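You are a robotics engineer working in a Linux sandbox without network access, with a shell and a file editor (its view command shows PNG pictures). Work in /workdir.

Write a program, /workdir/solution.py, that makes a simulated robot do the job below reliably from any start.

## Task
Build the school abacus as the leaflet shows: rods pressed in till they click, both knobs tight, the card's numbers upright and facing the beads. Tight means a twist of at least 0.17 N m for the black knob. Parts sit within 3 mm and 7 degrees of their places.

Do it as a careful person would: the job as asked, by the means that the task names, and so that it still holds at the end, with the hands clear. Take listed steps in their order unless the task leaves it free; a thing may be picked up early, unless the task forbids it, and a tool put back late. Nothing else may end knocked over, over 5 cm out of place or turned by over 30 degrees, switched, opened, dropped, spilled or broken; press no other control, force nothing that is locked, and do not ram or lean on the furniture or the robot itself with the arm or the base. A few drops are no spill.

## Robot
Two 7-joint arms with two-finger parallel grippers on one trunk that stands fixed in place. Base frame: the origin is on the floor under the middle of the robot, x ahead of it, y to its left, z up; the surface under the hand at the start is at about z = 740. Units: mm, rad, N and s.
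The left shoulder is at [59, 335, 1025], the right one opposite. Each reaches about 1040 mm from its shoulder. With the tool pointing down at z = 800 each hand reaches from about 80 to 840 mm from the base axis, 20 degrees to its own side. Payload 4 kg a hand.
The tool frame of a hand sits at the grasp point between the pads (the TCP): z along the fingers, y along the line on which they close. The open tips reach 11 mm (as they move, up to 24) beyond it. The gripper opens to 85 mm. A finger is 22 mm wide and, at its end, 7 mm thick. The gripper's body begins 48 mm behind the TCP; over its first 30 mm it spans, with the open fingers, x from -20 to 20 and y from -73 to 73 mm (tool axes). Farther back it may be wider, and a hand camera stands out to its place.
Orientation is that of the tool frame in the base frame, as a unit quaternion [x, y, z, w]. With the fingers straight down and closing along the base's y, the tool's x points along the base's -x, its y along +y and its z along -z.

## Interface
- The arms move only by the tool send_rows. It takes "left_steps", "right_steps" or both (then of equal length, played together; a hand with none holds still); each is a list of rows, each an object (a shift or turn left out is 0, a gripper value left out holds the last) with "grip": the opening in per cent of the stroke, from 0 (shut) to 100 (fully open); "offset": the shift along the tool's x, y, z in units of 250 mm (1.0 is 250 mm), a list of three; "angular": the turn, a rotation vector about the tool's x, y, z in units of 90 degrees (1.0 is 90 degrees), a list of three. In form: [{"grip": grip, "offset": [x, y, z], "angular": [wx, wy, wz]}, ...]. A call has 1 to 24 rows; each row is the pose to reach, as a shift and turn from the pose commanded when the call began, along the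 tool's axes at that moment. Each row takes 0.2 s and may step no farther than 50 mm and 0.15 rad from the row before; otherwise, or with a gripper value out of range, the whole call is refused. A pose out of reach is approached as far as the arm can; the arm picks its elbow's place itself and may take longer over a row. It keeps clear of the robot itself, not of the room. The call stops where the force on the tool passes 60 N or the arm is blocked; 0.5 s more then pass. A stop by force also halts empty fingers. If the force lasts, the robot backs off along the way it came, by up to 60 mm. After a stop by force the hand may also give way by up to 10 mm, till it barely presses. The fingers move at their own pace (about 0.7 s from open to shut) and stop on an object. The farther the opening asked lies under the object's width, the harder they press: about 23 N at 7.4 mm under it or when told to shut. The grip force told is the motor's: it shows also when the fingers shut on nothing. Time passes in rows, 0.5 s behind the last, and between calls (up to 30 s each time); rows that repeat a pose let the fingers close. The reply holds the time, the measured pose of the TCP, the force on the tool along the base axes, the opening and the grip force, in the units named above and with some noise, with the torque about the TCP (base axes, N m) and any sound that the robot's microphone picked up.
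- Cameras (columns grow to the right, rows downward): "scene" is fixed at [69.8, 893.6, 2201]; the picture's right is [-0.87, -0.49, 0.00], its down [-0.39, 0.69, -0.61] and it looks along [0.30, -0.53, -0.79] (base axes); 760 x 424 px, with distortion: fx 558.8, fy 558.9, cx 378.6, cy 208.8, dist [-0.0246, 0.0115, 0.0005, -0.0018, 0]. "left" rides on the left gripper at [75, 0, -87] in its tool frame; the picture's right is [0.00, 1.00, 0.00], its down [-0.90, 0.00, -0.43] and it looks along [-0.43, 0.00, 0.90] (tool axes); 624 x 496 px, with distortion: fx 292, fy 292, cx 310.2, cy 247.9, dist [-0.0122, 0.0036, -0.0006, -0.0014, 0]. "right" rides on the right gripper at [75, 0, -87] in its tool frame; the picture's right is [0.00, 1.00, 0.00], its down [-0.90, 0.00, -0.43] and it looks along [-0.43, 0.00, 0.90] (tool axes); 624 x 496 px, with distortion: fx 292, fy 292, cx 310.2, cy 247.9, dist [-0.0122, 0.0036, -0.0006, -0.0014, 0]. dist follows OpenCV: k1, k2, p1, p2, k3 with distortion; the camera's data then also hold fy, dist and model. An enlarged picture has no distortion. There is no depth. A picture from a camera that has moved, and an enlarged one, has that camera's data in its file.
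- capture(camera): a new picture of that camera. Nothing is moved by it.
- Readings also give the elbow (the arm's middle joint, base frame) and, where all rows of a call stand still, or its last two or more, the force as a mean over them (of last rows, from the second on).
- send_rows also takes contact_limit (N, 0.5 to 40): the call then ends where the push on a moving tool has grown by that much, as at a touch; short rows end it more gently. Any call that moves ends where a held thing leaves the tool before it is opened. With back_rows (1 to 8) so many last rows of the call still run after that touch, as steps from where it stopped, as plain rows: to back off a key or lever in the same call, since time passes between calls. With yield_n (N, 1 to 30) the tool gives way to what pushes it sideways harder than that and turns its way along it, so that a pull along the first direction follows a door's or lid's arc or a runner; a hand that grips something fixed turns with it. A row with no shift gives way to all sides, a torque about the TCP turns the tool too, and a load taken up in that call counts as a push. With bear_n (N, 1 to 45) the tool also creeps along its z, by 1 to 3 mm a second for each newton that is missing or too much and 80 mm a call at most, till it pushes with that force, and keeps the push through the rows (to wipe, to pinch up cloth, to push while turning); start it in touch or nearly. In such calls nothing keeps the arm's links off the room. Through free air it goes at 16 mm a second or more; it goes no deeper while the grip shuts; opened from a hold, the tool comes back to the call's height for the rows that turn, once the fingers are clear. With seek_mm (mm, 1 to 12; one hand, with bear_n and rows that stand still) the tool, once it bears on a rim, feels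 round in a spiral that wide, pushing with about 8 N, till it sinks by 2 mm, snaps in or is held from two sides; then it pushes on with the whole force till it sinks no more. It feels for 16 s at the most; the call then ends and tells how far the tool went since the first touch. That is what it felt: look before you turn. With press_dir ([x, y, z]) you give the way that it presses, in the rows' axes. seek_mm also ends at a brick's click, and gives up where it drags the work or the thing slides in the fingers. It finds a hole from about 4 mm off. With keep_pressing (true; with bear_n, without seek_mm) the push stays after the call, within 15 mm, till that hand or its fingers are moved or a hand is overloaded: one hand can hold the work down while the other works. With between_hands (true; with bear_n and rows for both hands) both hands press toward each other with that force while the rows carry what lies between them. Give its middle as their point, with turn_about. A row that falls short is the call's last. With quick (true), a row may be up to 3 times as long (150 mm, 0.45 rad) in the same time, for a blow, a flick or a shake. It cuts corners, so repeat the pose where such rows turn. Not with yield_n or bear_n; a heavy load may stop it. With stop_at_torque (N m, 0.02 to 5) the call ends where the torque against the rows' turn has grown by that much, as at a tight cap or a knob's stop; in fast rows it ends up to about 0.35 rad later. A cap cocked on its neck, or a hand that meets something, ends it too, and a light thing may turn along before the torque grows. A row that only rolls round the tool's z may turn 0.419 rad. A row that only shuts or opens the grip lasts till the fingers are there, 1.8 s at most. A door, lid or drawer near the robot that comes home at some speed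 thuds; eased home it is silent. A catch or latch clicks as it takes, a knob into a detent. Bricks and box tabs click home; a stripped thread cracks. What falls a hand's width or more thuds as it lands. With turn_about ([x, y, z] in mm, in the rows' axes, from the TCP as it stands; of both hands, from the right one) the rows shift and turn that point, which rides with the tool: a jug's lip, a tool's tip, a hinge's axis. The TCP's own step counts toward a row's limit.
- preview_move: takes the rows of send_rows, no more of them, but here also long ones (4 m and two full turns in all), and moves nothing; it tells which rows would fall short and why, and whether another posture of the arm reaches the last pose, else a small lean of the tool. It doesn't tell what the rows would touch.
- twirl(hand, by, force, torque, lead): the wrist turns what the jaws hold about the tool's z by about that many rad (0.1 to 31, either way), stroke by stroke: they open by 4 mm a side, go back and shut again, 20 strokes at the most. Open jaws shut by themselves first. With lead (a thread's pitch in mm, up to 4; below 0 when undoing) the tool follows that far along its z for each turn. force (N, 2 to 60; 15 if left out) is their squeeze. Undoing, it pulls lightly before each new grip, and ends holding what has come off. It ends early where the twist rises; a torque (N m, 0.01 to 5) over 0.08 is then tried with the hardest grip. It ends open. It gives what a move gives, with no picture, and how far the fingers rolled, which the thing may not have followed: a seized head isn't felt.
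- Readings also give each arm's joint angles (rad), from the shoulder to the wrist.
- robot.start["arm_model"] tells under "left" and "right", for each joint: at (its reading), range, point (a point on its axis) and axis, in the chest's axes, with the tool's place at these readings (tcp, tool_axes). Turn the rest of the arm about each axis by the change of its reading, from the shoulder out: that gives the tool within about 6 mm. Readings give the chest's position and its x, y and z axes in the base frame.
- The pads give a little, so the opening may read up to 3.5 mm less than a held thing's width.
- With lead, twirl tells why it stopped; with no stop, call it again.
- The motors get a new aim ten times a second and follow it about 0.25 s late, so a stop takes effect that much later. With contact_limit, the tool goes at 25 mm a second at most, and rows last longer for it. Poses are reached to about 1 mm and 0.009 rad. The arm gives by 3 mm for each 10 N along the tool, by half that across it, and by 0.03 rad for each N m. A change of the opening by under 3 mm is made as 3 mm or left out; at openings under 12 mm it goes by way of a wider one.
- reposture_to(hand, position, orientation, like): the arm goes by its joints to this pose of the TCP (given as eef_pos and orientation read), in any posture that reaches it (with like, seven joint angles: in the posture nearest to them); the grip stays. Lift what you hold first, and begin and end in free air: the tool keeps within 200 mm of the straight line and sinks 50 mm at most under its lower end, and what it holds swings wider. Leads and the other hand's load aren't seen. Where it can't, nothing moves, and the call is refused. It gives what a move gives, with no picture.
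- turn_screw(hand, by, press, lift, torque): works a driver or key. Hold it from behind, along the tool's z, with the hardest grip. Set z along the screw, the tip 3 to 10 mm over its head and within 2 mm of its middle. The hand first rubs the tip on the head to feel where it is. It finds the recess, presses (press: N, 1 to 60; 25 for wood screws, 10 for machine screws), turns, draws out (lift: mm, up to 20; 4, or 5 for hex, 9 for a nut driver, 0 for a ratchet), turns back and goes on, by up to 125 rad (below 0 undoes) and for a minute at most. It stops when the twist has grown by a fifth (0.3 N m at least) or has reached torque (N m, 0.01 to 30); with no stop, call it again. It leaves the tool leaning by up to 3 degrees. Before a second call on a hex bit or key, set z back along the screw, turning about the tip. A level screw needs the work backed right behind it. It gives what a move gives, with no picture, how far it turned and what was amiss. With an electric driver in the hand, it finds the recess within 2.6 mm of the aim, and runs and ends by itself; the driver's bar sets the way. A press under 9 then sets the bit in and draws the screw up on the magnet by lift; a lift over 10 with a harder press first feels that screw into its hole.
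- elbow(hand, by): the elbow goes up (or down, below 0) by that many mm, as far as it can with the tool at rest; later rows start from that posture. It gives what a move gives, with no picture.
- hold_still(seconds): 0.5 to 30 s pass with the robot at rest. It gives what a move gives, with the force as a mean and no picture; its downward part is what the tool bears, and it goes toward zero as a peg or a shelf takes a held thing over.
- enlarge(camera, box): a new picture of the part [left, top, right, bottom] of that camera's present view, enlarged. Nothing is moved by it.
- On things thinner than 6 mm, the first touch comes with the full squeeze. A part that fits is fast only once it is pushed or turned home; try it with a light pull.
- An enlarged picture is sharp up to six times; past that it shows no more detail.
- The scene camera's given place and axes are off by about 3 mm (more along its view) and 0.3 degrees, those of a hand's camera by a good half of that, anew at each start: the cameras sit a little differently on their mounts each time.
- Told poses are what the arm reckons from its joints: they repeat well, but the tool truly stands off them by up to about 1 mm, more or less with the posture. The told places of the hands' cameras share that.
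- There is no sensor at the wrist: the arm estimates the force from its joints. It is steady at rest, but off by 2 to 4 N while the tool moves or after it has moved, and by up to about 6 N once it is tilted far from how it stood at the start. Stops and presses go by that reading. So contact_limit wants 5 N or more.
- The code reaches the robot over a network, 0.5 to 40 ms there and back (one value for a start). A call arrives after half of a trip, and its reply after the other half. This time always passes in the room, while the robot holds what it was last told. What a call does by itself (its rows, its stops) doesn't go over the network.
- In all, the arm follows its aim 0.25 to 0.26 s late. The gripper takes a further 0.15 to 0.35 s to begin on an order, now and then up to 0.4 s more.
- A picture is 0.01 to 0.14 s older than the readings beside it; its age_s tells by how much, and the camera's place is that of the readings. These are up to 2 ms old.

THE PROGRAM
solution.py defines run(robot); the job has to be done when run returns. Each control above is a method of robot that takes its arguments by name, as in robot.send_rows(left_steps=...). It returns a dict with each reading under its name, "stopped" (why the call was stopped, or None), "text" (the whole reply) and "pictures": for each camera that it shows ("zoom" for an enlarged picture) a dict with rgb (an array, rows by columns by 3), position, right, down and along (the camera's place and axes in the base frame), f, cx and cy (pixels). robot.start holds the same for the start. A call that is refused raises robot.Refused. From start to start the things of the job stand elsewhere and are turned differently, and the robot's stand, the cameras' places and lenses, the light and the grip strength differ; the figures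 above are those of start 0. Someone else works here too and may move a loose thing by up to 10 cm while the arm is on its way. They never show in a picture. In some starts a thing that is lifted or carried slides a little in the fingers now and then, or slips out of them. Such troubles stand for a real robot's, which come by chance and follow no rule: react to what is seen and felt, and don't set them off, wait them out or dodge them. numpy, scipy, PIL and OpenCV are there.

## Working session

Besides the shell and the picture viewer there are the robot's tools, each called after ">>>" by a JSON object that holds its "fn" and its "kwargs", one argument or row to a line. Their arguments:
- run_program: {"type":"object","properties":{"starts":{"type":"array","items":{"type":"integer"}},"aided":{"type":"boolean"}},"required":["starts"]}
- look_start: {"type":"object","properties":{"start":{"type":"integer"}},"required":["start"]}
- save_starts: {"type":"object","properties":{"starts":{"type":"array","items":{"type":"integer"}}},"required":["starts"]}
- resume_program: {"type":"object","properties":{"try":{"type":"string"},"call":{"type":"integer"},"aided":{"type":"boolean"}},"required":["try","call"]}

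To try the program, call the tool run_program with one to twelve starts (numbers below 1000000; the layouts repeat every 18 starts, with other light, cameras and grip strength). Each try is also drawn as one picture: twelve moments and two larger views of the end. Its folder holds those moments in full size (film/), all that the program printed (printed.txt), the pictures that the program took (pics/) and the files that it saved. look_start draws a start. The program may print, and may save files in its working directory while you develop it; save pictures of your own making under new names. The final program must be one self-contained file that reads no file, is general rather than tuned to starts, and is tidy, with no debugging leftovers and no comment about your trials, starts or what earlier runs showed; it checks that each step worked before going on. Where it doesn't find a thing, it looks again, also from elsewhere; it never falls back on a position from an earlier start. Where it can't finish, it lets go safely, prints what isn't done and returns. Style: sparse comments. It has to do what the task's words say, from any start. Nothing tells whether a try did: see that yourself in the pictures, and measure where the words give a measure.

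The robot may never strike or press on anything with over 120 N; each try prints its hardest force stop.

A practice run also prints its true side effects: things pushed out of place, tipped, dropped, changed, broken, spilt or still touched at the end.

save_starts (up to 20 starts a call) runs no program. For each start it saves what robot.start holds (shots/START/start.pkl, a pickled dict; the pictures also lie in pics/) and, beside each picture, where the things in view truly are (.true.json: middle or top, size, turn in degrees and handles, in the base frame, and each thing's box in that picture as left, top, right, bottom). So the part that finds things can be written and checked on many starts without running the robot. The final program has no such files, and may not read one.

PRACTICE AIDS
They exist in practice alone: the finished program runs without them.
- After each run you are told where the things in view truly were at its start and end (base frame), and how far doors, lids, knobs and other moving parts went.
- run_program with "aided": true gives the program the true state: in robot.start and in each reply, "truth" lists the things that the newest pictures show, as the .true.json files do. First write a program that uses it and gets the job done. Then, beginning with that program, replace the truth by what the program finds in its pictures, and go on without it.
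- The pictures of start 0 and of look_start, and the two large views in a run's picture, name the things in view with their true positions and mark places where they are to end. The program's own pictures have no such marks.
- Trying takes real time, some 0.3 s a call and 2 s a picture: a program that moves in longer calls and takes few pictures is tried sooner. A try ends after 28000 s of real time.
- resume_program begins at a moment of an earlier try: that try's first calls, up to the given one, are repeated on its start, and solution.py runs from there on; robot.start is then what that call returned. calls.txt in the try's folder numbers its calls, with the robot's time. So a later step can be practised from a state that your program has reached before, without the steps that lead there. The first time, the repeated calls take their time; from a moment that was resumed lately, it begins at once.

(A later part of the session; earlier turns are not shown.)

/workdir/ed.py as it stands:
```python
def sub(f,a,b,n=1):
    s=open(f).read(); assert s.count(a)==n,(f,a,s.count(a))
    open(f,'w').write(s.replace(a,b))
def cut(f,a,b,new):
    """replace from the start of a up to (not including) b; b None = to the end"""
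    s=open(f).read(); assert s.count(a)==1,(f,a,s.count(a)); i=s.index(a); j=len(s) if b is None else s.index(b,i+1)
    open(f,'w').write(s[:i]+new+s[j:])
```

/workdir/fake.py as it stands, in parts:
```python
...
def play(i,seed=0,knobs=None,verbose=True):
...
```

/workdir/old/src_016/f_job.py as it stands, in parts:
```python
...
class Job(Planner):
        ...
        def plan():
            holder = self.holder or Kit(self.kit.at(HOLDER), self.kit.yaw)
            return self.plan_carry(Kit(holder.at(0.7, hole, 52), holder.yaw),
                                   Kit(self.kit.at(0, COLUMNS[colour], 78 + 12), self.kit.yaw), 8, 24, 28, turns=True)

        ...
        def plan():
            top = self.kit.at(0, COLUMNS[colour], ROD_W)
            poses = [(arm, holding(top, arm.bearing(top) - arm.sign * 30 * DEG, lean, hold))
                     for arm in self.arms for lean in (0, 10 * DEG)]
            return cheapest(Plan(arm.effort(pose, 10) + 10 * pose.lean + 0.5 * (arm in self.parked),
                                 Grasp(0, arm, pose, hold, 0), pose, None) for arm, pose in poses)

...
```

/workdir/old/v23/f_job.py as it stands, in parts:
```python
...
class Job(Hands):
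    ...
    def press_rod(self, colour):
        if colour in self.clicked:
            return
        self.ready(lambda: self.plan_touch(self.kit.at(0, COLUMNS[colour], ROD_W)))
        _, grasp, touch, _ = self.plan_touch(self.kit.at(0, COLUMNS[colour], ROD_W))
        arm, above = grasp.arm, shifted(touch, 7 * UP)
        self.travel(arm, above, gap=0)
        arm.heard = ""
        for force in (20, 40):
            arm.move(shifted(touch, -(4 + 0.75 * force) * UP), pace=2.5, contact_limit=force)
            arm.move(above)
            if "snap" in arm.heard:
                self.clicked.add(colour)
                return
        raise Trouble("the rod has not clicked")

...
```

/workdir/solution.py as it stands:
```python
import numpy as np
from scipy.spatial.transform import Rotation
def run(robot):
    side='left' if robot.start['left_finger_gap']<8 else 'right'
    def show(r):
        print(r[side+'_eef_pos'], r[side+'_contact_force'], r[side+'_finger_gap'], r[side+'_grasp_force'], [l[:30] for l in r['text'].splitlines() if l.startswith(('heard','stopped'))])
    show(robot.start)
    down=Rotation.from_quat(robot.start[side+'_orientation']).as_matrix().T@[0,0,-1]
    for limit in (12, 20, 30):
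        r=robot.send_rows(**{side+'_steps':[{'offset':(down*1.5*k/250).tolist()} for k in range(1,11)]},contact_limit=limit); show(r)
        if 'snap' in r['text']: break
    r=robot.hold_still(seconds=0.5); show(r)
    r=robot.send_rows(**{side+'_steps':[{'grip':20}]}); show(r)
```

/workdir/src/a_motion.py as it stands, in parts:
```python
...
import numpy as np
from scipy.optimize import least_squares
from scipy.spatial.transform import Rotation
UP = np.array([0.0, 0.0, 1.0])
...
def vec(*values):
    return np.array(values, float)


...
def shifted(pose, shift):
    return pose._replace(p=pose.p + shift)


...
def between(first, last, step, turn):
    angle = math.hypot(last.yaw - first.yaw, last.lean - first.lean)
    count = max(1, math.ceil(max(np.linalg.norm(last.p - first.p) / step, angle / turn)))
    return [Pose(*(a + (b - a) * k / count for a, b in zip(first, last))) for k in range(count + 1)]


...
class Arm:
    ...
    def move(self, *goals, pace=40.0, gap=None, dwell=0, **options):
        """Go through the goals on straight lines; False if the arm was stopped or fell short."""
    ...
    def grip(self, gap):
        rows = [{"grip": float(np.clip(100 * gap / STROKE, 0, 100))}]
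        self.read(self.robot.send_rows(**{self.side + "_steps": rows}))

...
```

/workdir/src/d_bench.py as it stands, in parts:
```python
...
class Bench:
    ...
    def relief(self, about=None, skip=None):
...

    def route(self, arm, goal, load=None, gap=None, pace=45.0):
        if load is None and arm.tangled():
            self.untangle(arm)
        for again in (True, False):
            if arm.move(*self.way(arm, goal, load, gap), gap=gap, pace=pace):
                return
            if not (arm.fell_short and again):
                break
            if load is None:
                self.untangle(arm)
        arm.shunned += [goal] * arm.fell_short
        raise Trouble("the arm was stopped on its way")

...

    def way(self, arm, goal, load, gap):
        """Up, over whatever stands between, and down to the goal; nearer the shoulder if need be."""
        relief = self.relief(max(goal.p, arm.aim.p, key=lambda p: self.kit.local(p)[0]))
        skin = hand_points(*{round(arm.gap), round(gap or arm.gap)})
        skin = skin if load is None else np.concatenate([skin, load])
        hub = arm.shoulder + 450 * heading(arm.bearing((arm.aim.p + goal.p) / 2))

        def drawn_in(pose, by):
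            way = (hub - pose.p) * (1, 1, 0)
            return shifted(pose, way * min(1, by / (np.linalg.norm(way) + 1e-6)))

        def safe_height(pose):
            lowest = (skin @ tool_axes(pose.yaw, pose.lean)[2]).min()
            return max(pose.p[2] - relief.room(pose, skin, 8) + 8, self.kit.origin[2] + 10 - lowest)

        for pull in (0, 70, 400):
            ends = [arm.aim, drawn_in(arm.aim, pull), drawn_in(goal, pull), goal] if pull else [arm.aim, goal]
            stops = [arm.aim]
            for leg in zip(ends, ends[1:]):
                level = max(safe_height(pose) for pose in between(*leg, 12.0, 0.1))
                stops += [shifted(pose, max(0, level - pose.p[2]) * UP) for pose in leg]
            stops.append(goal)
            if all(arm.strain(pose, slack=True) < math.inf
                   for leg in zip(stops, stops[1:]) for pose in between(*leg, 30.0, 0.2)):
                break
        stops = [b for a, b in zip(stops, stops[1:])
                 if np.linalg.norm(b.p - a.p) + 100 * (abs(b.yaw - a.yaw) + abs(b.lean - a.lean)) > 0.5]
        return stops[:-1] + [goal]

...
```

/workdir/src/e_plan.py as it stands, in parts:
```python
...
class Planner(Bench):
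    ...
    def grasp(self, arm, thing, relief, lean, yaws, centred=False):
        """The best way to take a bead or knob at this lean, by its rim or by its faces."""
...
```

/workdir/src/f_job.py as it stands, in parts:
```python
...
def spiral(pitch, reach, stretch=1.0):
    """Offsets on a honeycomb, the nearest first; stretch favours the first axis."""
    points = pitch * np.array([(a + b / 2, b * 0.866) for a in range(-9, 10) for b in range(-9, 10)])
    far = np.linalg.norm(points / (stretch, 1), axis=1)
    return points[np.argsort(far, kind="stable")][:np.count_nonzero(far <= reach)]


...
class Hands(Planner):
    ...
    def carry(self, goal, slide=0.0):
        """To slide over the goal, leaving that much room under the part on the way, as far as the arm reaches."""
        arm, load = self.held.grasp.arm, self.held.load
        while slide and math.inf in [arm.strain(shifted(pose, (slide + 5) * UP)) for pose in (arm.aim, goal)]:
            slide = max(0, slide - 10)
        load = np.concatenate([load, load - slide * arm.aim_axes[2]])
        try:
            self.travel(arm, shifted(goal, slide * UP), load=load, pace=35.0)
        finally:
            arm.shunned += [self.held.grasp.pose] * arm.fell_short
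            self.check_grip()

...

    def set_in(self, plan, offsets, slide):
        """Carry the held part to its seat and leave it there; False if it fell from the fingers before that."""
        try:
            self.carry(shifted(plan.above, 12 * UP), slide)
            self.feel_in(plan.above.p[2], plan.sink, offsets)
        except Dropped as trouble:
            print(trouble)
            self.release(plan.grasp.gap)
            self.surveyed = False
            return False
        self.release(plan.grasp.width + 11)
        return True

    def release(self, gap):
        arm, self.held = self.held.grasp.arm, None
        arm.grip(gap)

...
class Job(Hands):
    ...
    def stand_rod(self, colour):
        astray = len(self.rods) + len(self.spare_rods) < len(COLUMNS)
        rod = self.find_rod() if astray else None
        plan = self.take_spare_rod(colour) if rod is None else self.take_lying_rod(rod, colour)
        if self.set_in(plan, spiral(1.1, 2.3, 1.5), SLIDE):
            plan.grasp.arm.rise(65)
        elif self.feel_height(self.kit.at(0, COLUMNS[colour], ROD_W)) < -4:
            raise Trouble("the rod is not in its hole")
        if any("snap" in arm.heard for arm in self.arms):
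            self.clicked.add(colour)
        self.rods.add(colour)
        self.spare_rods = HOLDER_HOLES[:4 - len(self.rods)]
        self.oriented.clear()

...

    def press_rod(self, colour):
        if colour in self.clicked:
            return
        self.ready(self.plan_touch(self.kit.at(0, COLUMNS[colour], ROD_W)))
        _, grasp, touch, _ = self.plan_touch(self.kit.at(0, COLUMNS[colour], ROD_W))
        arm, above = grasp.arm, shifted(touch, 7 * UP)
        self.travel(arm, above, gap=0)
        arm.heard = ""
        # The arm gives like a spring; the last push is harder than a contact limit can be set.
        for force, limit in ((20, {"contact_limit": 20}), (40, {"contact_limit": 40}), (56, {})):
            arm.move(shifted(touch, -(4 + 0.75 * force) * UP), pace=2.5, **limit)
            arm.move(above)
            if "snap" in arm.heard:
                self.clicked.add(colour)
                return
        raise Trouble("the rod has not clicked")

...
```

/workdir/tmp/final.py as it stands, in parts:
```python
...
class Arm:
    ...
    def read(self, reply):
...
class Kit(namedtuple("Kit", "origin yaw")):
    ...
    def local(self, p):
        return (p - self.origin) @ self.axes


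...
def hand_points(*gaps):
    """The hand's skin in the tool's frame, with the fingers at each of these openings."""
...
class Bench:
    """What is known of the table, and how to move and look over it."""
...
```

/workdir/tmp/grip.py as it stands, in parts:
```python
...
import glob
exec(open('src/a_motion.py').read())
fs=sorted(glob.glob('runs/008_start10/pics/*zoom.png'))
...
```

```bash
cd /workdir; python - <<'E'
from ed import *
f='src/d_bench.py'
sub(f,"def route(self, arm, goal, load=None, gap=None, pace=45.0):","def route(self, arm, goal, load=None, gap=None, pace=45.0, low=False):")
sub(f,"self.way(arm, goal, load, gap)","self.way(arm, goal, load, gap, low)")
sub(f,"def way(self, arm, goal, load, gap):","def way(self, arm, goal, load, gap, low):")
sub(f,'''        for pull in (0, 70, 400):
            ends = [arm.aim, drawn_in(arm.aim, pull), drawn_in(goal, pull), goal] if pull else [arm.aim, goal]
            stops = [arm.aim]
''','''        def step(first, last):
            """Where to change level, so that the way lies as low as it can."""
            poses = between(first, last, 12.0, 0.1)
            heights = maximum_filter1d([safe_height(pose) for pose in poses], 3)
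            before, after = np.maximum.accumulate(heights), np.maximum.accumulate(heights[::-1])[::-1]
            pose = poses[np.argmin(after + np.linspace(0, 1, len(poses)) * (before - after))]
            return pose._replace(p=vec(*pose.p[:2], min(first.p[2], last.p[2])))

        ways = [[arm.aim, step(arm.aim, goal), goal]] if low else []
        ways += [[arm.aim, goal]] + [[arm.aim, drawn_in(arm.aim, by), drawn_in(goal, by), goal] for by in (70, 400)]
        for ends in ways:
            stops = [arm.aim]
''')
sub('src/a_motion.py','from scipy.optimize','from scipy.ndimage import maximum_filter1d\nfrom scipy.optimize')
f='src/f_job.py'
sub(f,'''        arm, load = self.held.grasp.arm, self.held.load
''','''        # Beads and knobs go low, for one that falls from high up rolls far.
        arm, load, low = self.held.grasp.arm, self.held.load, self.held.grasp.width > 12 and not slide
''')
sub(f,"load=load, pace=35.0)","load=load, pace=35.0, low=low)")
sub(f,'''    def set_in(self, plan, offsets, slide):''','''    def push_home(self):
        """Press the held rod on till it clicks; the fingers keep it from leaning in its hole."""
        arm = self.held.grasp.arm
        start, room = arm.aim, self.relief().room(arm.aim, hand_points(6), 2) - 1
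        for depth, force in ((10, 12), (22, 25)):
            if "snap" not in arm.heard:
                arm.move(shifted(start, -np.clip(room, 0, depth) * UP), pace=1.5, contact_limit=force)

    def set_in(self, plan, offsets, slide, press=False):''')
sub(f,'''        self.release(plan.grasp.width + 11)
        return True''','''        if press:
            self.push_home()
        self.release(plan.grasp.width + 11)
        return True''')
sub(f,"spiral(1.1, 2.3, 1.5), SLIDE):","spiral(1.1, 2.3, 1.5), SLIDE, press=True):")
cut(f,'''        # The arm gives like a spring; the last push''','''            arm.move(above)
            if "snap"''','''        for force in (20, 40):
            # The arm gives like a spring.
            arm.move(shifted(touch, -(4 + 0.75 * force) * UP), pace=2.5, contact_limit=force)
''')
sub(f,'''    def press_rod(self, colour):
''','''    def press_rod(self, colour):
        """With a fingertip, unless it has clicked in the grip."""
''')
E
sed -n '/def way/,/def viewpoint/p' src/d_bench.py; sed -n '/def carry/,/def feel_in/p' src/f_job.py
```

```text
    def way(self, arm, goal, load, gap, low):
        """Up, over whatever stands between, and down to the goal; nearer the shoulder if need be."""
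        relief = self.relief(max(goal.p, arm.aim.p, key=lambda p: self.kit.local(p)[0]))
        skin = hand_points(*{round(arm.gap), round(gap or arm.gap)})
        skin = skin if load is None else np.concatenate([skin, load])
        hub = arm.shoulder + 450 * heading(arm.bearing((arm.aim.p + goal.p) / 2))

        def drawn_in(pose, by):
            way = (hub - pose.p) * (1, 1, 0)
            return shifted(pose, way * min(1, by / (np.linalg.norm(way) + 1e-6)))

        def safe_height(pose):
            lowest = (skin @ tool_axes(pose.yaw, pose.lean)[2]).min()
            return max(pose.p[2] - relief.room(pose, skin, 8) + 8, self.kit.origin[2] + 10 - lowest)

        def step(first, last):
            """Where to change level, so that the way lies as low as it can."""
            poses = between(first, last, 12.0, 0.1)
            heights = maximum_filter1d([safe_height(pose) for pose in poses], 3)
            before, after = np.maximum.accumulate(heights), np.maximum.accumulate(heights[::-1])[::-1]
            pose = poses[np.argmin(after + np.linspace(0, 1, len(poses)) * (before - after))]
            return pose._replace(p=vec(*pose.p[:2], min(first.p[2], last.p[2])))

        ways = [[arm.aim, step(arm.aim, goal), goal]] if low else []
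        ways += [[arm.aim, goal]] + [[arm.aim, drawn_in(arm.aim, by), drawn_in(goal, by), goal] for by in (70, 400)]
        for ends in ways:
            stops = [arm.aim]
            for leg in zip(ends, ends[1:]):
                level = max(safe_height(pose) for pose in between(*leg, 12.0, 0.1))
                stops += [shifted(pose, max(0, level - pose.p[2]) * UP) for pose in leg]
            stops.append(goal)
            if all(arm.strain(pose, slack=True) < math.inf
                   for leg in zip(stops, stops[1:]) for pose in between(*leg, 30.0, 0.2)):
                break
        stops = [b for a, b in zip(stops, stops[1:])
                 if np.linalg.norm(b.p - a.p) + 100 * (abs(b.yaw - a.yaw) + abs(b.lean - a.lean)) > 0.5]
        return stops[:-1] + [goal]

    def viewpoint(self, arm, spots, relief, tilt=22 * DEG, unlike=(), yaws=None, near=170, sides=circle(12)):
    def carry(self, goal, slide=0.0):
        """To slide over the goal, leaving that much room under the part on the way, as far as the arm reaches."""
        # Beads and knobs go low, for one that falls from high up rolls far.
        arm, load, low = self.held.grasp.arm, self.held.load, self.held.grasp.width > 12 and not slide
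        while slide and math.inf in [arm.strain(shifted(pose, (slide + 5) * UP)) for pose in (arm.aim, goal)]:
            slide = max(0, slide - 10)
        load = np.concatenate([load, load - slide * arm.aim_axes[2]])
        try:
            self.travel(arm, shifted(goal, slide * UP), load=load, pace=35.0, low=low)
        finally:
            arm.shunned += [self.held.grasp.pose] * arm.fell_short
            self.check_grip()

    def feel_in(self, rim, depth, offsets):
```

```bash
cd /workdir; python - <<'E'
from ed import *
f='src/f_job.py'
cut(f,'''        """To slide over the goal, leaving''','''        while slide and math.inf''','''        """To slide over the goal: a long part gets that much room under it, as far as the arm reaches.

        Any other part is carried low, for it would roll far if it fell from high up.
        """
        arm, load, low = self.held.grasp.arm, self.held.load, not slide
''')
E
cat > t_low.py <<'E'
from fake import *
w0=Bench.way
def way(s,arm,goal,load,gap,low):
    t=time.time(); r=w0(s,arm,goal,load,gap,low)
    if low: print(' > '.join('%d,%d,%d'%tuple(s.kit.local(p.p)) for p in [arm.aim]+r),'%.2fs'%(time.time()-t))
    return r
Bench.way=way
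play(int(sys.argv[1]),0)
E
(python t_low.py 11 > tmp/o1 & python t_low.py 0 > tmp/o2; wait); cat tmp/o1 tmp/o2 | cut -c1-400
```

```text
-153,180,15 > -153,180,41 > -68,120,41 > -68,120,122 > 0,72,122 > 0,72,115 0.05s
127,350,27 > 127,350,41 > 37,154,41 > 37,154,130 > 0,72,130 > 0,72,115 0.10s
114,67,27 > 114,67,41 > 70,68,41 > 70,68,117 > 0,72,117 > 0,72,115 0.05s
-145,287,27 > -145,287,49 > -24,209,49 > -24,209,47 > -4,196,47 > -4,196,25 0.06s
0,179,27 > 0,179,44 > 0,169,44 > 0,169,130 > 0,24,130 > 0,24,115 0.04s
144,19,28 > 144,19,42 > 66,23,42 > 66,23,118 > -1,26,118 > -1,26,116 0.05s
-7,258,27 > -7,258,41 > -5,179,41 > -5,179,130 > 0,-24,130 > 0,-24,115 0.06s
-118,401,15 > -118,401,41 > -52,166,41 > -52,166,117 > 0,-24,117 > 0,-24,115 0.07s
114,146,27 > 114,146,68 > 48,47,68 > 48,47,117 > 0,-24,117 > 0,-24,115 0.05s
185,314,17 > 185,314,43 > 61,96,43 > 61,96,119 > -5,-22,119 > -5,-22,117 0.07s
-71,312,27 > -71,312,41 > -43,165,41 > -43,165,122 > 0,-72,122 > 0,-72,115 0.08s
-160,81,15 > -160,81,41 > -60,-13,41 > -60,-13,117 > 0,-72,117 > 0,-72,115 0.05s
-27,-421,17 > -27,-421,41 > -8,-215,41 > -8,-215,130 > 0,-118,130 > 0,-118,129 0.07s
52,-410,17 > 52,-410,95 > -78,-65,95 > -78,-65,44 > -100,-10,44 > -100,-10,25 0.08s
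-100,-10,29 > -100,-10,71 > -52,51,71 > -52,51,130 > 0,118,130 > 0,118,129 0.07s
11 [602.  40.] sim 566 cpu 59 calls 296 r10 r10 r0 r0 l0 l0 l0 [yellow [-145  287] tilt 90 down 50 c7.3 3s] l0(3) l0 l10 l0 l0 l0 l20 l0 l0 l0 r0 [knob [  52 -410] tilt 0 down 0 c0.4 2s] r0 l0 r20(9)
1,304,27 > 1,304,41 > 0,171,41 > 0,171,130 > 0,72,130 > 0,72,115 0.05s
-151,125,20 > -151,125,46 > -50,64,46 > -50,64,124 > 91,-20,124 > 91,-20,27 0.06s
89,-19,27 > 89,-19,41 > 45,26,41 > 45,26,117 > 0,72,117 > 0,72,115 0.06s
160,353,20 > 160,353,43 > 119,311,43 > 119,311,45 > -2,188,45 > -2,188,22 0.06s
0,180,27 > 0,180,44 > 0,171,44 > 0,171,130 > 0,72,130 > 0,72,115 0.04s
104,326,27 > 104,326,41 > 52,175,41 > 52,175,130 > 0,24,130 > 0,24,115 0.10s
-64,396,15 > -64,396,41 > -25,170,41 > -25,170,130 > 0,24,130 > 0,24,115 0.10s
-76,294,27 > -76,294,41 > -49,184,41 > -49,184,122 > 0,-24,122 > 0,-24,115 0.07s
96,107,27 > 96,107,68 > 42,33,68 > 42,33,117 > 0,-24,117 > 0,-24,115 0.05s
-151,280,15 > -151,280,41 > -50,77,41 > -50,77,117 > 0,-24,117 > 0,-24,115 0.07s
179,272,15 > 179,272,41 > 51,61,41 > 51,61,117 > 0,-24,117 > 0,-24,115 0.07s
79,187,27 > 79,187,73 > 39,57,73 > 39,57,117 > 0,-72,117 > 0,-72,115 0.07s
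-154,365,15 > -154,365,41 > -65,113,41 > -65,113,117 > 0,-72,117 > 0,-72,115 0.11s
-173,-430,15 > -173,-430,45 > -161,-372,45 > -161,-372,51 > -103,-85,51 > -103,-85,24 0.07s
-96,-112,27 > -96,-112,53 > -98,-92,53 > -98,-92,50 > -107,-2,50 > -107,-2,24 0.06s
-100,-9,29 > -100,-9,41 > -60,-53,41 > -60,-53,130 > 0,-118,130 > 0,-118,129 0.05s
40,-252,27 > 40,-252,56 > -52,-145,56 > -52,-145,94 > -103,-86,94 > -103,-86,24 0.06s
-96,-112,27 > -96,-112,75 > -100,-78,75 > -100,-78,50 > -107,-2,50 > -107,-2,24 0.05s
-100,-9,29 > -100,-9,71 > -52,51,71 > -52,51,130 > 0,118,130 > 0,118,129 0.08s
0 [552. -60.] sim 668 cpu 96 calls 345 r0 r0 r0 r0 l0 [red [-141  125] tilt 51 down 0 c4.2 5s] r40(3) r0 [red [161 353] tilt 34 down 50 c4.2 2s] l20 l0 l0 l0 l0 l0 l0 l0 l0 l0 l0 [knob [-165 -425] tilt 180 down -35 c11.8 2s] r50 [knob [-100 -100] tilt 90 down -35 c3.2 2s] r50 r0 [knob [  49 -260] tilt 180 down -35 c11.5 4s] r50 [knob [-100 -100] tilt 90 down -35 c3.2 2s] r50 l0 r0(8)
```

```bash
cd /workdir; awk 'length>120{print FILENAME":"FNR": "length}' src/*.py; mkdir -p old/v25; cp src/*.py old/v25/; cat src/*.py trace.py > solution.py; python -c "import ast;ast.parse(open('solution.py').read())"
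```

```text
(no output)
```

>>> {"fn": "run_program", "kwargs": {
  "starts": [108,109,110,111,112,113,116,117,119,120,122,124]
}}

```text
start 108: the program ran to its end; ended at 1446 s after 531 calls; force stops 0; side effects: none; picture: runs/029_start108/film.png
truly, at the start (base frame, mm): red bead middle [553.0, 244.0, 759.0], turned -9.0 degrees; red bead middle [713.0, 293.0, 751.0], turned 56.0 degrees; red bead middle [411.0, 65.0, 753.0], turned -75.0 degrees; yellow bead middle [488.0, 336.0, 747.0], turned 134.0 degrees; yellow bead middle [656.0, 266.0, 759.0], turned 162.0 degrees; green bead middle [731.0, 212.0, 747.0], turned 38.0 degrees; green bead middle [401.0, 220.0, 747.0], turned 69.0 degrees; green bead middle [476.0, 234.0, 759.0], turned 78.0 degrees; green bead middle [648.0, 48.0, 759.0], turned 95.0 degrees; blue bead middle [398.0, 305.0, 747.0], turned -116.0 degrees; blue bead middle [631.0, 127.0, 759.0], turned 88.0 degrees; top rail middle [460.0, -60.0, 765.0], turned -90.0 degrees; number card middle [643.0, -330.0, 814.0], turned -90.0 degrees; steel rod middle [467.0, -261.0, 798.0], turned -90.0 degrees; steel rod middle [467.0, -307.0, 798.0], turned -90.0 degrees; steel rod middle [467.0, -354.0, 798.0], turned -90.0 degrees
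truly, at the end (base frame, mm): red bead middle [552.0, 11.0, 781.0], turned -13.0 degrees; red bead middle [553.0, 11.0, 795.0], turned 43.0 degrees; red bead middle [552.0, 12.0, 809.0], turned 23.0 degrees; yellow bead middle [553.0, -36.0, 795.0], turned 144.0 degrees; yellow bead middle [553.0, -37.0, 781.0], turned 109.0 degrees; green bead middle [553.0, -84.0, 823.0], turned 49.0 degrees; green bead middle [553.0, -84.0, 809.0], turned 26.0 degrees; green bead middle [552.0, -85.0, 781.0], turned 73.0 degrees; green bead middle [552.0, -84.0, 795.0], turned 88.0 degrees; blue bead middle [553.0, -132.0, 795.0], turned -163.0 degrees; blue bead middle [553.0, -132.0, 781.0], turned 47.0 degrees; top rail middle [552.0, -59.0, 850.0], turned -90.0 degrees; number card middle [587.0, -59.0, 822.0], turned -90.0 degrees; steel rod middle [552.0, 12.0, 806.0], turned 1.0 degrees; steel rod middle [552.0, -36.0, 806.0], turned -89.0 degrees; steel rod middle [553.0, -84.0, 806.0], turned -90.0 degrees
standing the red column's rod: the part has slipped out of the fingers
standing the red column's rod: the grip missed
threading yellow bead 2: the part is no longer where it was
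real 3604 sim 1446.0 calls 531

start 109: the program ran to its end; ended at 1210 s after 427 calls; force stops 0; side effects: none; picture: runs/029_start109/film.png
truly, at the start (base frame, mm): red bead middle [548.0, 156.0, 759.0], turned -8.0 degrees; red bead middle [781.0, 230.0, 747.0], turned -179.0 degrees; red bead middle [485.0, 365.0, 747.0], turned -101.0 degrees; yellow bead middle [599.0, 346.0, 747.0], turned 136.0 degrees; yellow bead middle [496.0, 175.0, 759.0], turned 156.0 degrees; green bead middle [731.0, 313.0, 759.0], turned -148.0 degrees; green bead middle [492.0, 292.0, 759.0], turned -46.0 degrees; green bead middle [650.0, 366.0, 747.0], turned -119.0 degrees; green bead middle [721.0, 63.0, 759.0], turned 87.0 degrees; blue bead middle [720.0, -68.0, 759.0], turned -62.0 degrees; blue bead middle [690.0, 154.0, 759.0], turned -23.0 degrees; top rail middle [510.0, -60.0, 765.0], turned -90.0 degrees; number card middle [693.0, -330.0, 814.0], turned -90.0 degrees; steel rod middle [517.0, -261.0, 798.0], turned -90.0 degrees; steel rod middle [517.0, -307.0, 798.0], turned -90.0 degrees; steel rod middle [517.0, -354.0, 798.0], turned -90.0 degrees
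truly, at the end (base frame, mm): red bead middle [601.0, 13.0, 795.0], turned -24.0 degrees; red bead middle [601.0, 13.0, 809.0], turned 76.0 degrees; red bead middle [602.0, 14.0, 781.0], turned -103.0 degrees; yellow bead middle [601.0, -35.0, 795.0], turned 143.0 degrees; yellow bead middle [601.0, -34.0, 781.0], turned 159.0 degrees; green bead middle [601.0, -83.0, 809.0], turned -158.0 degrees; green bead middle [601.0, -83.0, 781.0], turned -47.0 degrees; green bead middle [601.0, -83.0, 795.0], turned -119.0 degrees; green bead middle [601.0, -83.0, 823.0], turned 87.0 degrees; blue bead middle [601.0, -131.0, 795.0], turned 7.0 degrees; blue bead middle [601.0, -131.0, 781.0], turned -52.0 degrees; top rail middle [602.0, -59.0, 850.0], turned -90.0 degrees; number card middle [637.0, -59.0, 822.0], turned -90.0 degrees; steel rod middle [602.0, 13.0, 806.0], turned -90.0 degrees; steel rod middle [602.0, -35.0, 806.0], turned -90.0 degrees; steel rod middle [602.0, -83.0, 806.0], turned -90.0 degrees
threading red bead 1: the part is no longer where it was
real 3149 sim 1210.1 calls 427

start 110: the program ran to its end; ended at 1177 s after 410 calls; force stops 0; side effects: none; picture: runs/029_start110/film.png
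truly, at the start (base frame, mm): red bead middle [664.0, 239.0, 747.0], turned -116.0 degrees; red bead middle [627.0, 408.0, 759.0], turned 25.0 degrees; red bead middle [515.0, 487.0, 747.0], turned 7.0 degrees; yellow bead middle [386.0, 329.0, 759.0], turned 150.0 degrees; yellow bead middle [578.0, 490.0, 747.0], turned -120.0 degrees; green bead middle [627.0, 495.0, 747.0], turned -166.0 degrees; green bead middle [348.0, 126.0, 747.0], turned 18.0 degrees; green bead middle [623.0, 102.0, 759.0], turned 69.0 degrees; green bead middle [614.0, 238.0, 759.0], turned 6.0 degrees; blue bead middle [607.0, 173.0, 759.0], turned -44.0 degrees; blue bead middle [545.0, 263.0, 759.0], turned -22.0 degrees; top rail middle [410.0, 90.0, 765.0], turned -90.0 degrees; number card middle [593.0, -180.0, 814.0], turned -90.0 degrees; steel rod middle [417.0, -111.0, 798.0], turned -90.0 degrees; steel rod middle [417.0, -157.0, 798.0], turned -90.0 degrees; steel rod middle [417.0, -204.0, 798.0], turned -90.0 degrees
truly, at the end (base frame, mm): red bead middle [502.0, 163.0, 809.0], turned -61.0 degrees; red bead middle [502.0, 163.0, 781.0], turned 25.0 degrees; red bead middle [502.0, 163.0, 795.0], turned 3.0 degrees; yellow bead middle [503.0, 114.0, 781.0], turned 149.0 degrees; yellow bead middle [502.0, 115.0, 795.0], turned -146.0 degrees; green bead middle [503.0, 66.0, 809.0], turned -161.0 degrees; green bead middle [503.0, 66.0, 823.0], turned 19.0 degrees; green bead middle [503.0, 66.0, 781.0], turned 70.0 degrees; green bead middle [502.0, 66.0, 795.0], turned 9.0 degrees; blue bead middle [502.0, 19.0, 795.0], turned -60.0 degrees; blue bead middle [502.0, 18.0, 781.0], turned -24.0 degrees; top rail middle [503.0, 90.0, 850.0], turned -90.0 degrees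; number card middle [537.0, 91.0, 822.0], turned -90.0 degrees; steel rod middle [502.0, 163.0, 806.0], turned -90.0 degrees; steel rod middle [502.0, 115.0, 806.0], turned -90.0 degrees; steel rod middle [502.0, 67.0, 806.0], turned -89.0 degrees
real 3088 sim 1176.8 calls 410

start 111: the program ran to its end; ended at 1268 s after 446 calls; force stops 0; side effects: none; picture: runs/029_start111/film.png
truly, at the start (base frame, mm): red bead middle [710.0, 96.0, 759.0], turned -39.0 degrees; red bead middle [799.0, 235.0, 747.0], turned -123.0 degrees; red bead middle [461.0, 163.0, 753.0], turned 77.0 degrees; yellow bead middle [631.0, 155.0, 759.0], turned -88.0 degrees; yellow bead middle [640.0, 294.0, 759.0], turned -170.0 degrees; green bead middle [770.0, 298.0, 747.0], turned -101.0 degrees; green bead middle [678.0, 246.0, 759.0], turned 87.0 degrees; green bead middle [524.0, 290.0, 759.0], turned 143.0 degrees; green bead middle [477.0, 394.0, 747.0], turned 162.0 degrees; blue bead middle [601.0, 384.0, 747.0], turned 59.0 degrees; blue bead middle [694.0, 302.0, 759.0], turned 17.0 degrees; top rail middle [510.0, -10.0, 765.0], turned -90.0 degrees; number card middle [693.0, -280.0, 814.0], turned -90.0 degrees; steel rod middle [516.0, -211.0, 798.0], turned -90.0 degrees; steel rod middle [516.0, -257.0, 798.0], turned -90.0 degrees; steel rod middle [516.0, -304.0, 798.0], turned -90.0 degrees
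truly, at the end (base frame, mm): red bead middle [602.0, 61.0, 781.0], turned -43.0 degrees; red bead middle [601.0, 61.0, 795.0], turned 136.0 degrees; red bead middle [601.0, 61.0, 809.0], turned 126.0 degrees; yellow bead middle [601.0, 13.0, 795.0], turned -100.0 degrees; yellow bead middle [602.0, 13.0, 781.0], turned -172.0 degrees; green bead middle [601.0, -34.0, 823.0], turned -106.0 degrees; green bead middle [602.0, -34.0, 809.0], turned 84.0 degrees; green bead middle [602.0, -34.0, 781.0], turned 139.0 degrees; green bead middle [602.0, -34.0, 795.0], turned 156.0 degrees; blue bead middle [602.0, -82.0, 795.0], turned 66.0 degrees; blue bead middle [602.0, -83.0, 781.0], turned 6.0 degrees; top rail middle [602.0, -10.0, 850.0], turned -91.0 degrees; number card middle [636.0, -10.0, 822.0], turned -90.0 degrees; steel rod middle [601.0, 61.0, 806.0], turned -90.0 degrees; steel rod middle [601.0, 13.0, 806.0], turned -90.0 degrees; steel rod middle [601.0, -35.0, 806.0], turned -90.0 degrees
real 3262 sim 1268.1 calls 446

start 112: the program ran to its end; ended at 1800 s after 799 calls; force stops 0; side effects: none; picture: runs/029_start112/film.png
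truly, at the start (base frame, mm): red bead middle [457.0, 233.0, 753.0], turned 77.0 degrees; red bead middle [779.0, 383.0, 747.0], turned -178.0 degrees; red bead middle [453.0, 478.0, 747.0], turned 68.0 degrees; yellow bead middle [701.0, 66.0, 759.0], turned 171.0 degrees; yellow bead middle [694.0, 188.0, 759.0], turned 83.0 degrees; green bead middle [732.0, 395.0, 759.0], turned 32.0 degrees; green bead middle [454.0, 121.0, 747.0], turned 28.0 degrees; green bead middle [584.0, 374.0, 759.0], turned -81.0 degrees; green bead middle [696.0, 464.0, 759.0], turned -54.0 degrees; blue bead middle [648.0, 383.0, 759.0], turned -97.0 degrees; blue bead middle [451.0, 315.0, 747.0], turned -56.0 degrees; top rail middle [510.0, 90.0, 765.0], turned -90.0 degrees; number card middle [693.0, -180.0, 814.0], turned -90.0 degrees; steel rod middle [516.0, -111.0, 798.0], turned -90.0 degrees; steel rod middle [516.0, -157.0, 798.0], turned -90.0 degrees; steel rod middle [516.0, -204.0, 798.0], turned -90.0 degrees
truly, at the end (base frame, mm): red bead middle [603.0, 162.0, 795.0], turned -143.0 degrees; red bead middle [603.0, 162.0, 809.0], turned 95.0 degrees; red bead middle [603.0, 162.0, 781.0], turned 48.0 degrees; yellow bead middle [603.0, 114.0, 795.0], turned 172.0 degrees; yellow bead middle [603.0, 115.0, 781.0], turned 75.0 degrees; green bead middle [603.0, 66.0, 809.0], turned 17.0 degrees; green bead middle [603.0, 66.0, 823.0], turned 19.0 degrees; green bead middle [603.0, 66.0, 795.0], turned -81.0 degrees; green bead middle [603.0, 66.0, 781.0], turned -61.0 degrees; blue bead middle [603.0, 18.0, 781.0], turned -85.0 degrees; blue bead middle [603.0, 18.0, 795.0], turned -104.0 degrees; top rail middle [603.0, 91.0, 850.0], turned -90.0 degrees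; number card middle [664.0, -179.0, 766.0], turned -88.0 degrees; steel rod middle [603.0, 162.0, 806.0], turned -60.0 degrees; black knob middle [603.0, -28.0, 864.0], turned -163.0 degrees
tightening the right knob: the part does not go in
tightening the right knob: the grip missed
standing the card in its slot: the part does not go in
standing the card in its slot: the card is not to be seen
standing the card in its slot: the card is not to be seen
standing the card in its slot: the card is not to be seen
standing the card in its slot: the card is not to be seen
standing the card in its slot: the card is not to be seen
standing the card in its slot: the card is not to be seen
standing the card in its slot: the card is not to be seen
Not done: standing the card in its slot
real 5367 sim 1799.7 calls 799

start 113: the program ran to its end; ended at 1334 s after 510 calls; force stops 0; side effects: none; picture: runs/029_start113/film.png
truly, at the start (base frame, mm): red bead middle [657.0, 223.0, 759.0], turned -155.0 degrees; red bead middle [708.0, 447.0, 753.0], turned -83.0 degrees; red bead middle [472.0, 327.0, 759.0], turned -169.0 degrees; yellow bead middle [566.0, 535.0, 753.0], turned 178.0 degrees; yellow bead middle [544.0, 320.0, 759.0], turned -5.0 degrees; green bead middle [698.0, 530.0, 752.0], turned -120.0 degrees; green bead middle [639.0, 502.0, 759.0], turned 107.0 degrees; green bead middle [398.0, 313.0, 747.0], turned 99.0 degrees; green bead middle [639.0, 351.0, 759.0], turned -26.0 degrees; blue bead middle [388.0, 202.0, 747.0], turned -61.0 degrees; blue bead middle [514.0, 532.0, 752.0], turned 107.0 degrees; top rail middle [460.0, 140.0, 765.0], turned -90.0 degrees; number card middle [643.0, -130.0, 814.0], turned -90.0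 degrees; steel rod middle [467.0, -61.0, 798.0], turned -90.0 degrees; steel rod middle [467.0, -107.0, 798.0], turned -90.0 degrees; steel rod middle [467.0, -154.0, 798.0], turned -90.0 degrees
truly, at the end (base frame, mm): red bead middle [551.0, 212.0, 795.0], turned -155.0 degrees; red bead middle [552.0, 213.0, 809.0], turned 177.0 degrees; red bead middle [551.0, 212.0, 781.0], turned -175.0 degrees; yellow bead middle [552.0, 164.0, 795.0], turned 178.0 degrees; yellow bead middle [551.0, 165.0, 781.0], turned -5.0 degrees; green bead middle [552.0, 115.0, 823.0], turned 98.0 degrees; green bead middle [552.0, 117.0, 781.0], turned 119.0 degrees; green bead middle [551.0, 116.0, 809.0], turned 64.0 degrees; green bead middle [552.0, 117.0, 795.0], turned -19.0 degrees; blue bead middle [551.0, 68.0, 781.0], turned -78.0 degrees; blue bead middle [551.0, 68.0, 795.0], turned 48.0 degrees; top rail middle [552.0, 139.0, 850.0], turned -90.0 degrees; number card middle [587.0, 141.0, 822.0], turned -90.0 degrees; steel rod middle [552.0, 212.0, 806.0], turned -90.0 degrees; steel rod middle [552.0, 164.0, 806.0], turned -90.0 degrees; steel rod middle [552.0, 116.0, 806.0], turned -90.0 degrees
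real 3263 sim 1334.2 calls 510

start 116: the program ran to its end; ended at 1254 s after 456 calls; force stops 0; side effects: none; picture: runs/029_start116/film.png
truly, at the start (base frame, mm): red bead middle [403.0, 22.0, 747.0], turned 143.0 degrees; red bead middle [726.0, 124.0, 747.0], turned 30.0 degrees; red bead middle [492.0, 338.0, 747.0], turned 62.0 degrees; yellow bead middle [518.0, 288.0, 759.0], turned -149.0 degrees; yellow bead middle [439.0, 208.0, 759.0], turned -14.0 degrees; green bead middle [738.0, 218.0, 747.0], turned -133.0 degrees; green bead middle [436.0, 357.0, 747.0], turned 53.0 degrees; green bead middle [648.0, 292.0, 759.0], turned -101.0 degrees; green bead middle [587.0, 355.0, 747.0], turned -111.0 degrees; blue bead middle [409.0, 290.0, 752.0], turned 107.0 degrees; blue bead middle [643.0, 134.0, 759.0], turned -57.0 degrees; top rail middle [460.0, -60.0, 765.0], turned -90.0 degrees; number card middle [643.0, -330.0, 814.0], turned -90.0 degrees; steel rod middle [467.0, -261.0, 798.0], turned -90.0 degrees; steel rod middle [467.0, -307.0, 798.0], turned -90.0 degrees; steel rod middle [467.0, -354.0, 798.0], turned -90.0 degrees
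truly, at the end (base frame, mm): red bead middle [552.0, 12.0, 781.0], turned -148.0 degrees; red bead middle [552.0, 11.0, 809.0], turned 61.0 degrees; red bead middle [552.0, 11.0, 795.0], turned 67.0 degrees; yellow bead middle [552.0, -37.0, 781.0], turned -150.0 degrees; yellow bead middle [552.0, -37.0, 795.0], turned -39.0 degrees; green bead middle [552.0, -85.0, 823.0], turned -136.0 degrees; green bead middle [552.0, -85.0, 795.0], turned 25.0 degrees; green bead middle [552.0, -85.0, 809.0], turned -143.0 degrees; green bead middle [553.0, -85.0, 781.0], turned -136.0 degrees; blue bead middle [552.0, -133.0, 795.0], turned 107.0 degrees; blue bead middle [552.0, -133.0, 781.0], turned -53.0 degrees; top rail middle [552.0, -61.0, 850.0], turned -90.0 degrees; number card middle [587.0, -60.0, 822.0], turned -90.0 degrees; steel rod middle [552.0, 12.0, 806.0], turned -90.0 degrees; steel rod middle [552.0, -36.0, 806.0], turned -90.0 degrees; steel rod middle [552.0, -84.0, 806.0], turned -90.0 degrees
real 3402 sim 1253.6 calls 456

start 117: the program ran to its end; ended at 1376 s after 486 calls; force stops 0; side effects: none; picture: runs/029_start117/film.png
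truly, at the start (base frame, mm): red bead middle [672.0, 79.0, 759.0], turned 95.0 degrees; red bead middle [665.0, 145.0, 759.0], turned -90.0 degrees; red bead middle [548.0, 333.0, 753.0], turned -4.0 degrees; yellow bead middle [675.0, 8.0, 759.0], turned 32.0 degrees; yellow bead middle [611.0, 365.0, 747.0], turned -2.0 degrees; green bead middle [715.0, 251.0, 747.0], turned 136.0 degrees; green bead middle [402.0, 260.0, 747.0], turned -52.0 degrees; green bead middle [412.0, 91.0, 753.0], turned 143.0 degrees; green bead middle [620.0, 118.0, 759.0], turned 6.0 degrees; blue bead middle [620.0, 218.0, 759.0], turned 64.0 degrees; blue bead middle [433.0, 318.0, 759.0], turned 158.0 degrees; top rail middle [460.0, -60.0, 765.0], turned -90.0 degrees; number card middle [643.0, -330.0, 814.0], turned -90.0 degrees; steel rod middle [467.0, -261.0, 798.0], turned -90.0 degrees; steel rod middle [467.0, -307.0, 798.0], turned -90.0 degrees; steel rod middle [467.0, -354.0, 798.0], turned -90.0 degrees
truly, at the end (base frame, mm): red bead middle [553.0, 13.0, 795.0], turned 90.0 degrees; red bead middle [552.0, 12.0, 781.0], turned -101.0 degrees; red bead middle [553.0, 13.0, 809.0], turned 20.0 degrees; yellow bead middle [552.0, -35.0, 795.0], turned 29.0 degrees; yellow bead middle [553.0, -35.0, 781.0], turned 9.0 degrees; green bead middle [553.0, -83.0, 809.0], turned 179.0 degrees; green bead middle [553.0, -83.0, 795.0], turned -101.0 degrees; green bead middle [553.0, -83.0, 823.0], turned -174.0 degrees; green bead middle [553.0, -83.0, 781.0], turned 12.0 degrees; blue bead middle [552.0, -132.0, 781.0], turned 66.0 degrees; blue bead middle [552.0, -131.0, 795.0], turned 156.0 degrees; top rail middle [553.0, -59.0, 850.0], turned -90.0 degrees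; number card middle [587.0, -60.0, 822.0], turned -90.0 degrees; steel rod middle [553.0, 12.0, 806.0], turned -90.0 degrees; steel rod middle [552.0, -36.0, 806.0], turned -90.0 degrees; steel rod middle [552.0, -84.0, 806.0], turned -90.0 degrees
real 3286 sim 1375.9 calls 486

start 119: the program ran to its end; ended at 1534 s after 594 calls; force stops 0; side effects: none; picture: runs/029_start119/film.png
truly, at the start (base frame, mm): red bead middle [716.0, 107.0, 759.0], turned 83.0 degrees; red bead middle [729.0, 390.0, 759.0], turned 166.0 degrees; red bead middle [449.0, 220.0, 747.0], turned -1.0 degrees; yellow bead middle [749.0, 58.0, 759.0], turned -168.0 degrees; yellow bead middle [457.0, 328.0, 753.0], turned -84.0 degrees; green bead middle [793.0, 353.0, 747.0], turned 54.0 degrees; green bead middle [595.0, 298.0, 759.0], turned 66.0 degrees; green bead middle [716.0, 186.0, 759.0], turned -158.0 degrees; green bead middle [484.0, 441.0, 747.0], turned -108.0 degrees; blue bead middle [531.0, 352.0, 759.0], turned -6.0 degrees; blue bead middle [442.0, 122.0, 747.0], turned 94.0 degrees; top rail middle [510.0, 40.0, 765.0], turned -90.0 degrees; number card middle [693.0, -230.0, 814.0], turned -90.0 degrees; steel rod middle [517.0, -161.0, 798.0], turned -90.0 degrees; steel rod middle [517.0, -207.0, 798.0], turned -90.0 degrees; steel rod middle [517.0, -254.0, 798.0], turned -90.0 degrees
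truly, at the end (base frame, mm): red bead middle [602.0, 113.0, 809.0], turned 81.0 degrees; red bead middle [602.0, 113.0, 795.0], turned 163.0 degrees; red bead middle [602.0, 112.0, 781.0], turned -64.0 degrees; yellow bead middle [602.0, 64.0, 781.0], turned 151.0 degrees; yellow bead middle [602.0, 65.0, 795.0], turned 173.0 degrees; green bead middle [602.0, 17.0, 823.0], turned 49.0 degrees; green bead middle [602.0, 16.0, 781.0], turned 66.0 degrees; green bead middle [602.0, 17.0, 809.0], turned -160.0 degrees; green bead middle [602.0, 16.0, 795.0], turned -111.0 degrees; blue bead middle [602.0, -32.0, 781.0], turned -4.0 degrees; blue bead middle [602.0, -31.0, 795.0], turned 67.0 degrees; top rail middle [603.0, 40.0, 850.0], turned -90.0 degrees; number card middle [637.0, 40.0, 822.0], turned -90.0 degrees; steel rod middle [602.0, 112.0, 806.0], turned -135.0 degrees; steel rod middle [602.0, 64.0, 806.0], turned -90.0 degrees; steel rod middle [602.0, 16.0, 806.0], turned -90.0 degrees
threading yellow bead 2: no yellow part is to be seen
threading green bead 2: the part is no longer where it was
real 3630 sim 1533.7 calls 594

start 120: the program ran to its end; ended at 1142 s after 406 calls; force stops 0; side effects: none; picture: runs/029_start120/film.png
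truly, at the start (base frame, mm): red bead middle [707.0, 263.0, 759.0], turned 39.0 degrees; red bead middle [720.0, 323.0, 759.0], turned -132.0 degrees; red bead middle [589.0, 348.0, 759.0], turned 121.0 degrees; yellow bead middle [520.0, 254.0, 759.0], turned 76.0 degrees; yellow bead middle [668.0, 357.0, 759.0], turned -46.0 degrees; green bead middle [772.0, 349.0, 747.0], turned 83.0 degrees; green bead middle [497.0, 498.0, 747.0], turned 124.0 degrees; green bead middle [599.0, 402.0, 759.0], turned 57.0 degrees; green bead middle [458.0, 275.0, 752.0], turned 4.0 degrees; blue bead middle [703.0, 160.0, 759.0], turned -109.0 degrees; blue bead middle [621.0, 504.0, 747.0], turned -46.0 degrees; top rail middle [510.0, 90.0, 765.0], turned -90.0 degrees; number card middle [693.0, -180.0, 814.0], turned -90.0 degrees; steel rod middle [516.0, -111.0, 798.0], turned -90.0 degrees; steel rod middle [516.0, -157.0, 798.0], turned -90.0 degrees; steel rod middle [516.0, -204.0, 798.0], turned -90.0 degrees
truly, at the end (base frame, mm): red bead middle [602.0, 162.0, 781.0], turned 39.0 degrees; red bead middle [602.0, 163.0, 795.0], turned -133.0 degrees; red bead middle [602.0, 162.0, 809.0], turned 99.0 degrees; yellow bead middle [602.0, 114.0, 781.0], turned 74.0 degrees; yellow bead middle [602.0, 114.0, 795.0], turned -66.0 degrees; green bead middle [602.0, 66.0, 823.0], turned 90.0 degrees; green bead middle [601.0, 66.0, 795.0], turned 124.0 degrees; green bead middle [602.0, 66.0, 781.0], turned 55.0 degrees; green bead middle [602.0, 66.0, 809.0], turned -98.0 degrees; blue bead middle [601.0, 18.0, 795.0], turned -108.0 degrees; blue bead middle [602.0, 19.0, 781.0], turned -56.0 degrees; top rail middle [602.0, 90.0, 850.0], turned -90.0 degrees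; number card middle [637.0, 91.0, 822.0], turned -90.0 degrees; steel rod middle [601.0, 163.0, 806.0], turned -104.0 degrees; steel rod middle [601.0, 115.0, 806.0], turned -135.0 degrees; steel rod middle [601.0, 67.0, 806.0], turned -90.0 degrees
real 3083 sim 1142.3 calls 406

start 122: the program ran to its end; ended at 1322 s after 485 calls; force stops 0; side effects: none; picture: runs/029_start122/film.png
truly, at the start (base frame, mm): red bead middle [741.0, 300.0, 759.0], turned -54.0 degrees; red bead middle [839.0, 382.0, 747.0], turned 44.0 degrees; red bead middle [535.0, 367.0, 759.0], turned 88.0 degrees; yellow bead middle [504.0, 92.0, 753.0], turned 101.0 degrees; yellow bead middle [641.0, 450.0, 759.0], turned -92.0 degrees; green bead middle [772.0, 404.0, 759.0], turned -93.0 degrees; green bead middle [808.0, 162.0, 753.0], turned -76.0 degrees; green bead middle [733.0, 227.0, 759.0], turned -53.0 degrees; green bead middle [814.0, 216.0, 747.0], turned 151.0 degrees; blue bead middle [777.0, 105.0, 759.0], turned -118.0 degrees; blue bead middle [560.0, 469.0, 759.0], turned 108.0 degrees; top rail middle [560.0, 90.0, 765.0], turned -90.0 degrees; number card middle [743.0, -180.0, 814.0], turned -90.0 degrees; steel rod middle [567.0, -111.0, 798.0], turned -90.0 degrees; steel rod middle [567.0, -157.0, 798.0], turned -90.0 degrees; steel rod middle [567.0, -204.0, 798.0], turned -90.0 degrees
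truly, at the end (base frame, mm): red bead middle [652.0, 162.0, 795.0], turned -53.0 degrees; red bead middle [652.0, 162.0, 809.0], turned -46.0 degrees; red bead middle [652.0, 162.0, 781.0], turned 98.0 degrees; yellow bead middle [652.0, 114.0, 795.0], turned -3.0 degrees; yellow bead middle [653.0, 115.0, 781.0], turned -89.0 degrees; green bead middle [652.0, 66.0, 795.0], turned -110.0 degrees; green bead middle [652.0, 67.0, 823.0], turned -50.0 degrees; green bead middle [651.0, 66.0, 781.0], turned -81.0 degrees; green bead middle [652.0, 67.0, 809.0], turned 100.0 degrees; blue bead middle [652.0, 18.0, 781.0], turned 158.0 degrees; blue bead middle [652.0, 19.0, 795.0], turned 108.0 degrees; top rail middle [653.0, 90.0, 850.0], turned -90.0 degrees; number card middle [687.0, 91.0, 822.0], turned -90.0 degrees; steel rod middle [652.0, 162.0, 806.0], turned -135.0 degrees; steel rod middle [652.0, 114.0, 806.0], turned -120.0 degrees; steel rod middle [652.0, 66.0, 806.0], turned -150.0 degrees
threading yellow bead 2: no yellow part is to be seen
real 3266 sim 1322.4 calls 485

start 124: the program ran to its end; ended at 1279 s after 440 calls; force stops 0; side effects: none; picture: runs/029_start124/film.png
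truly, at the start (base frame, mm): red bead middle [819.0, -42.0, 747.0], turned 4.0 degrees; red bead middle [827.0, 262.0, 747.0], turned 91.0 degrees; red bead middle [506.0, -47.0, 747.0], turned -169.0 degrees; yellow bead middle [583.0, 349.0, 747.0], turned 98.0 degrees; yellow bead middle [522.0, 353.0, 747.0], turned 135.0 degrees; green bead middle [781.0, 125.0, 759.0], turned -40.0 degrees; green bead middle [750.0, 45.0, 759.0], turned 121.0 degrees; green bead middle [579.0, 295.0, 759.0], turned -115.0 degrees; green bead middle [506.0, 225.0, 747.0], turned -94.0 degrees; blue bead middle [634.0, 114.0, 759.0], turned 8.0 degrees; blue bead middle [730.0, 132.0, 759.0], turned -158.0 degrees; top rail middle [560.0, -60.0, 765.0], turned -90.0 degrees; number card middle [743.0, -330.0, 814.0], turned -90.0 degrees; steel rod middle [567.0, -261.0, 798.0], turned -90.0 degrees; steel rod middle [567.0, -307.0, 798.0], turned -90.0 degrees; steel rod middle [567.0, -354.0, 798.0], turned -90.0 degrees
truly, at the end (base frame, mm): red bead middle [653.0, 12.0, 809.0], turned 118.0 degrees; red bead middle [652.0, 11.0, 795.0], turned 14.0 degrees; red bead middle [652.0, 12.0, 781.0], turned -119.0 degrees; yellow bead middle [652.0, -37.0, 781.0], turned 133.0 degrees; yellow bead middle [652.0, -37.0, 795.0], turned 172.0 degrees; green bead middle [652.0, -84.0, 809.0], turned -47.0 degrees; green bead middle [652.0, -84.0, 795.0], turned 77.0 degrees; green bead middle [652.0, -84.0, 781.0], turned -87.0 degrees; green bead middle [652.0, -84.0, 823.0], turned -122.0 degrees; blue bead middle [652.0, -132.0, 781.0], turned 80.0 degrees; blue bead middle [651.0, -132.0, 795.0], turned 134.0 degrees; top rail middle [653.0, -61.0, 850.0], turned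 -91.0 degrees; number card middle [688.0, -59.0, 822.0], turned -90.0 degrees; steel rod middle [652.0, 12.0, 806.0], turned -120.0 degrees; steel rod middle [652.0, -36.0, 806.0], turned -106.0 degrees; steel rod middle [652.0, -84.0, 806.0], turned -90.0 degrees
real 3202 sim 1279.3 calls 440
```

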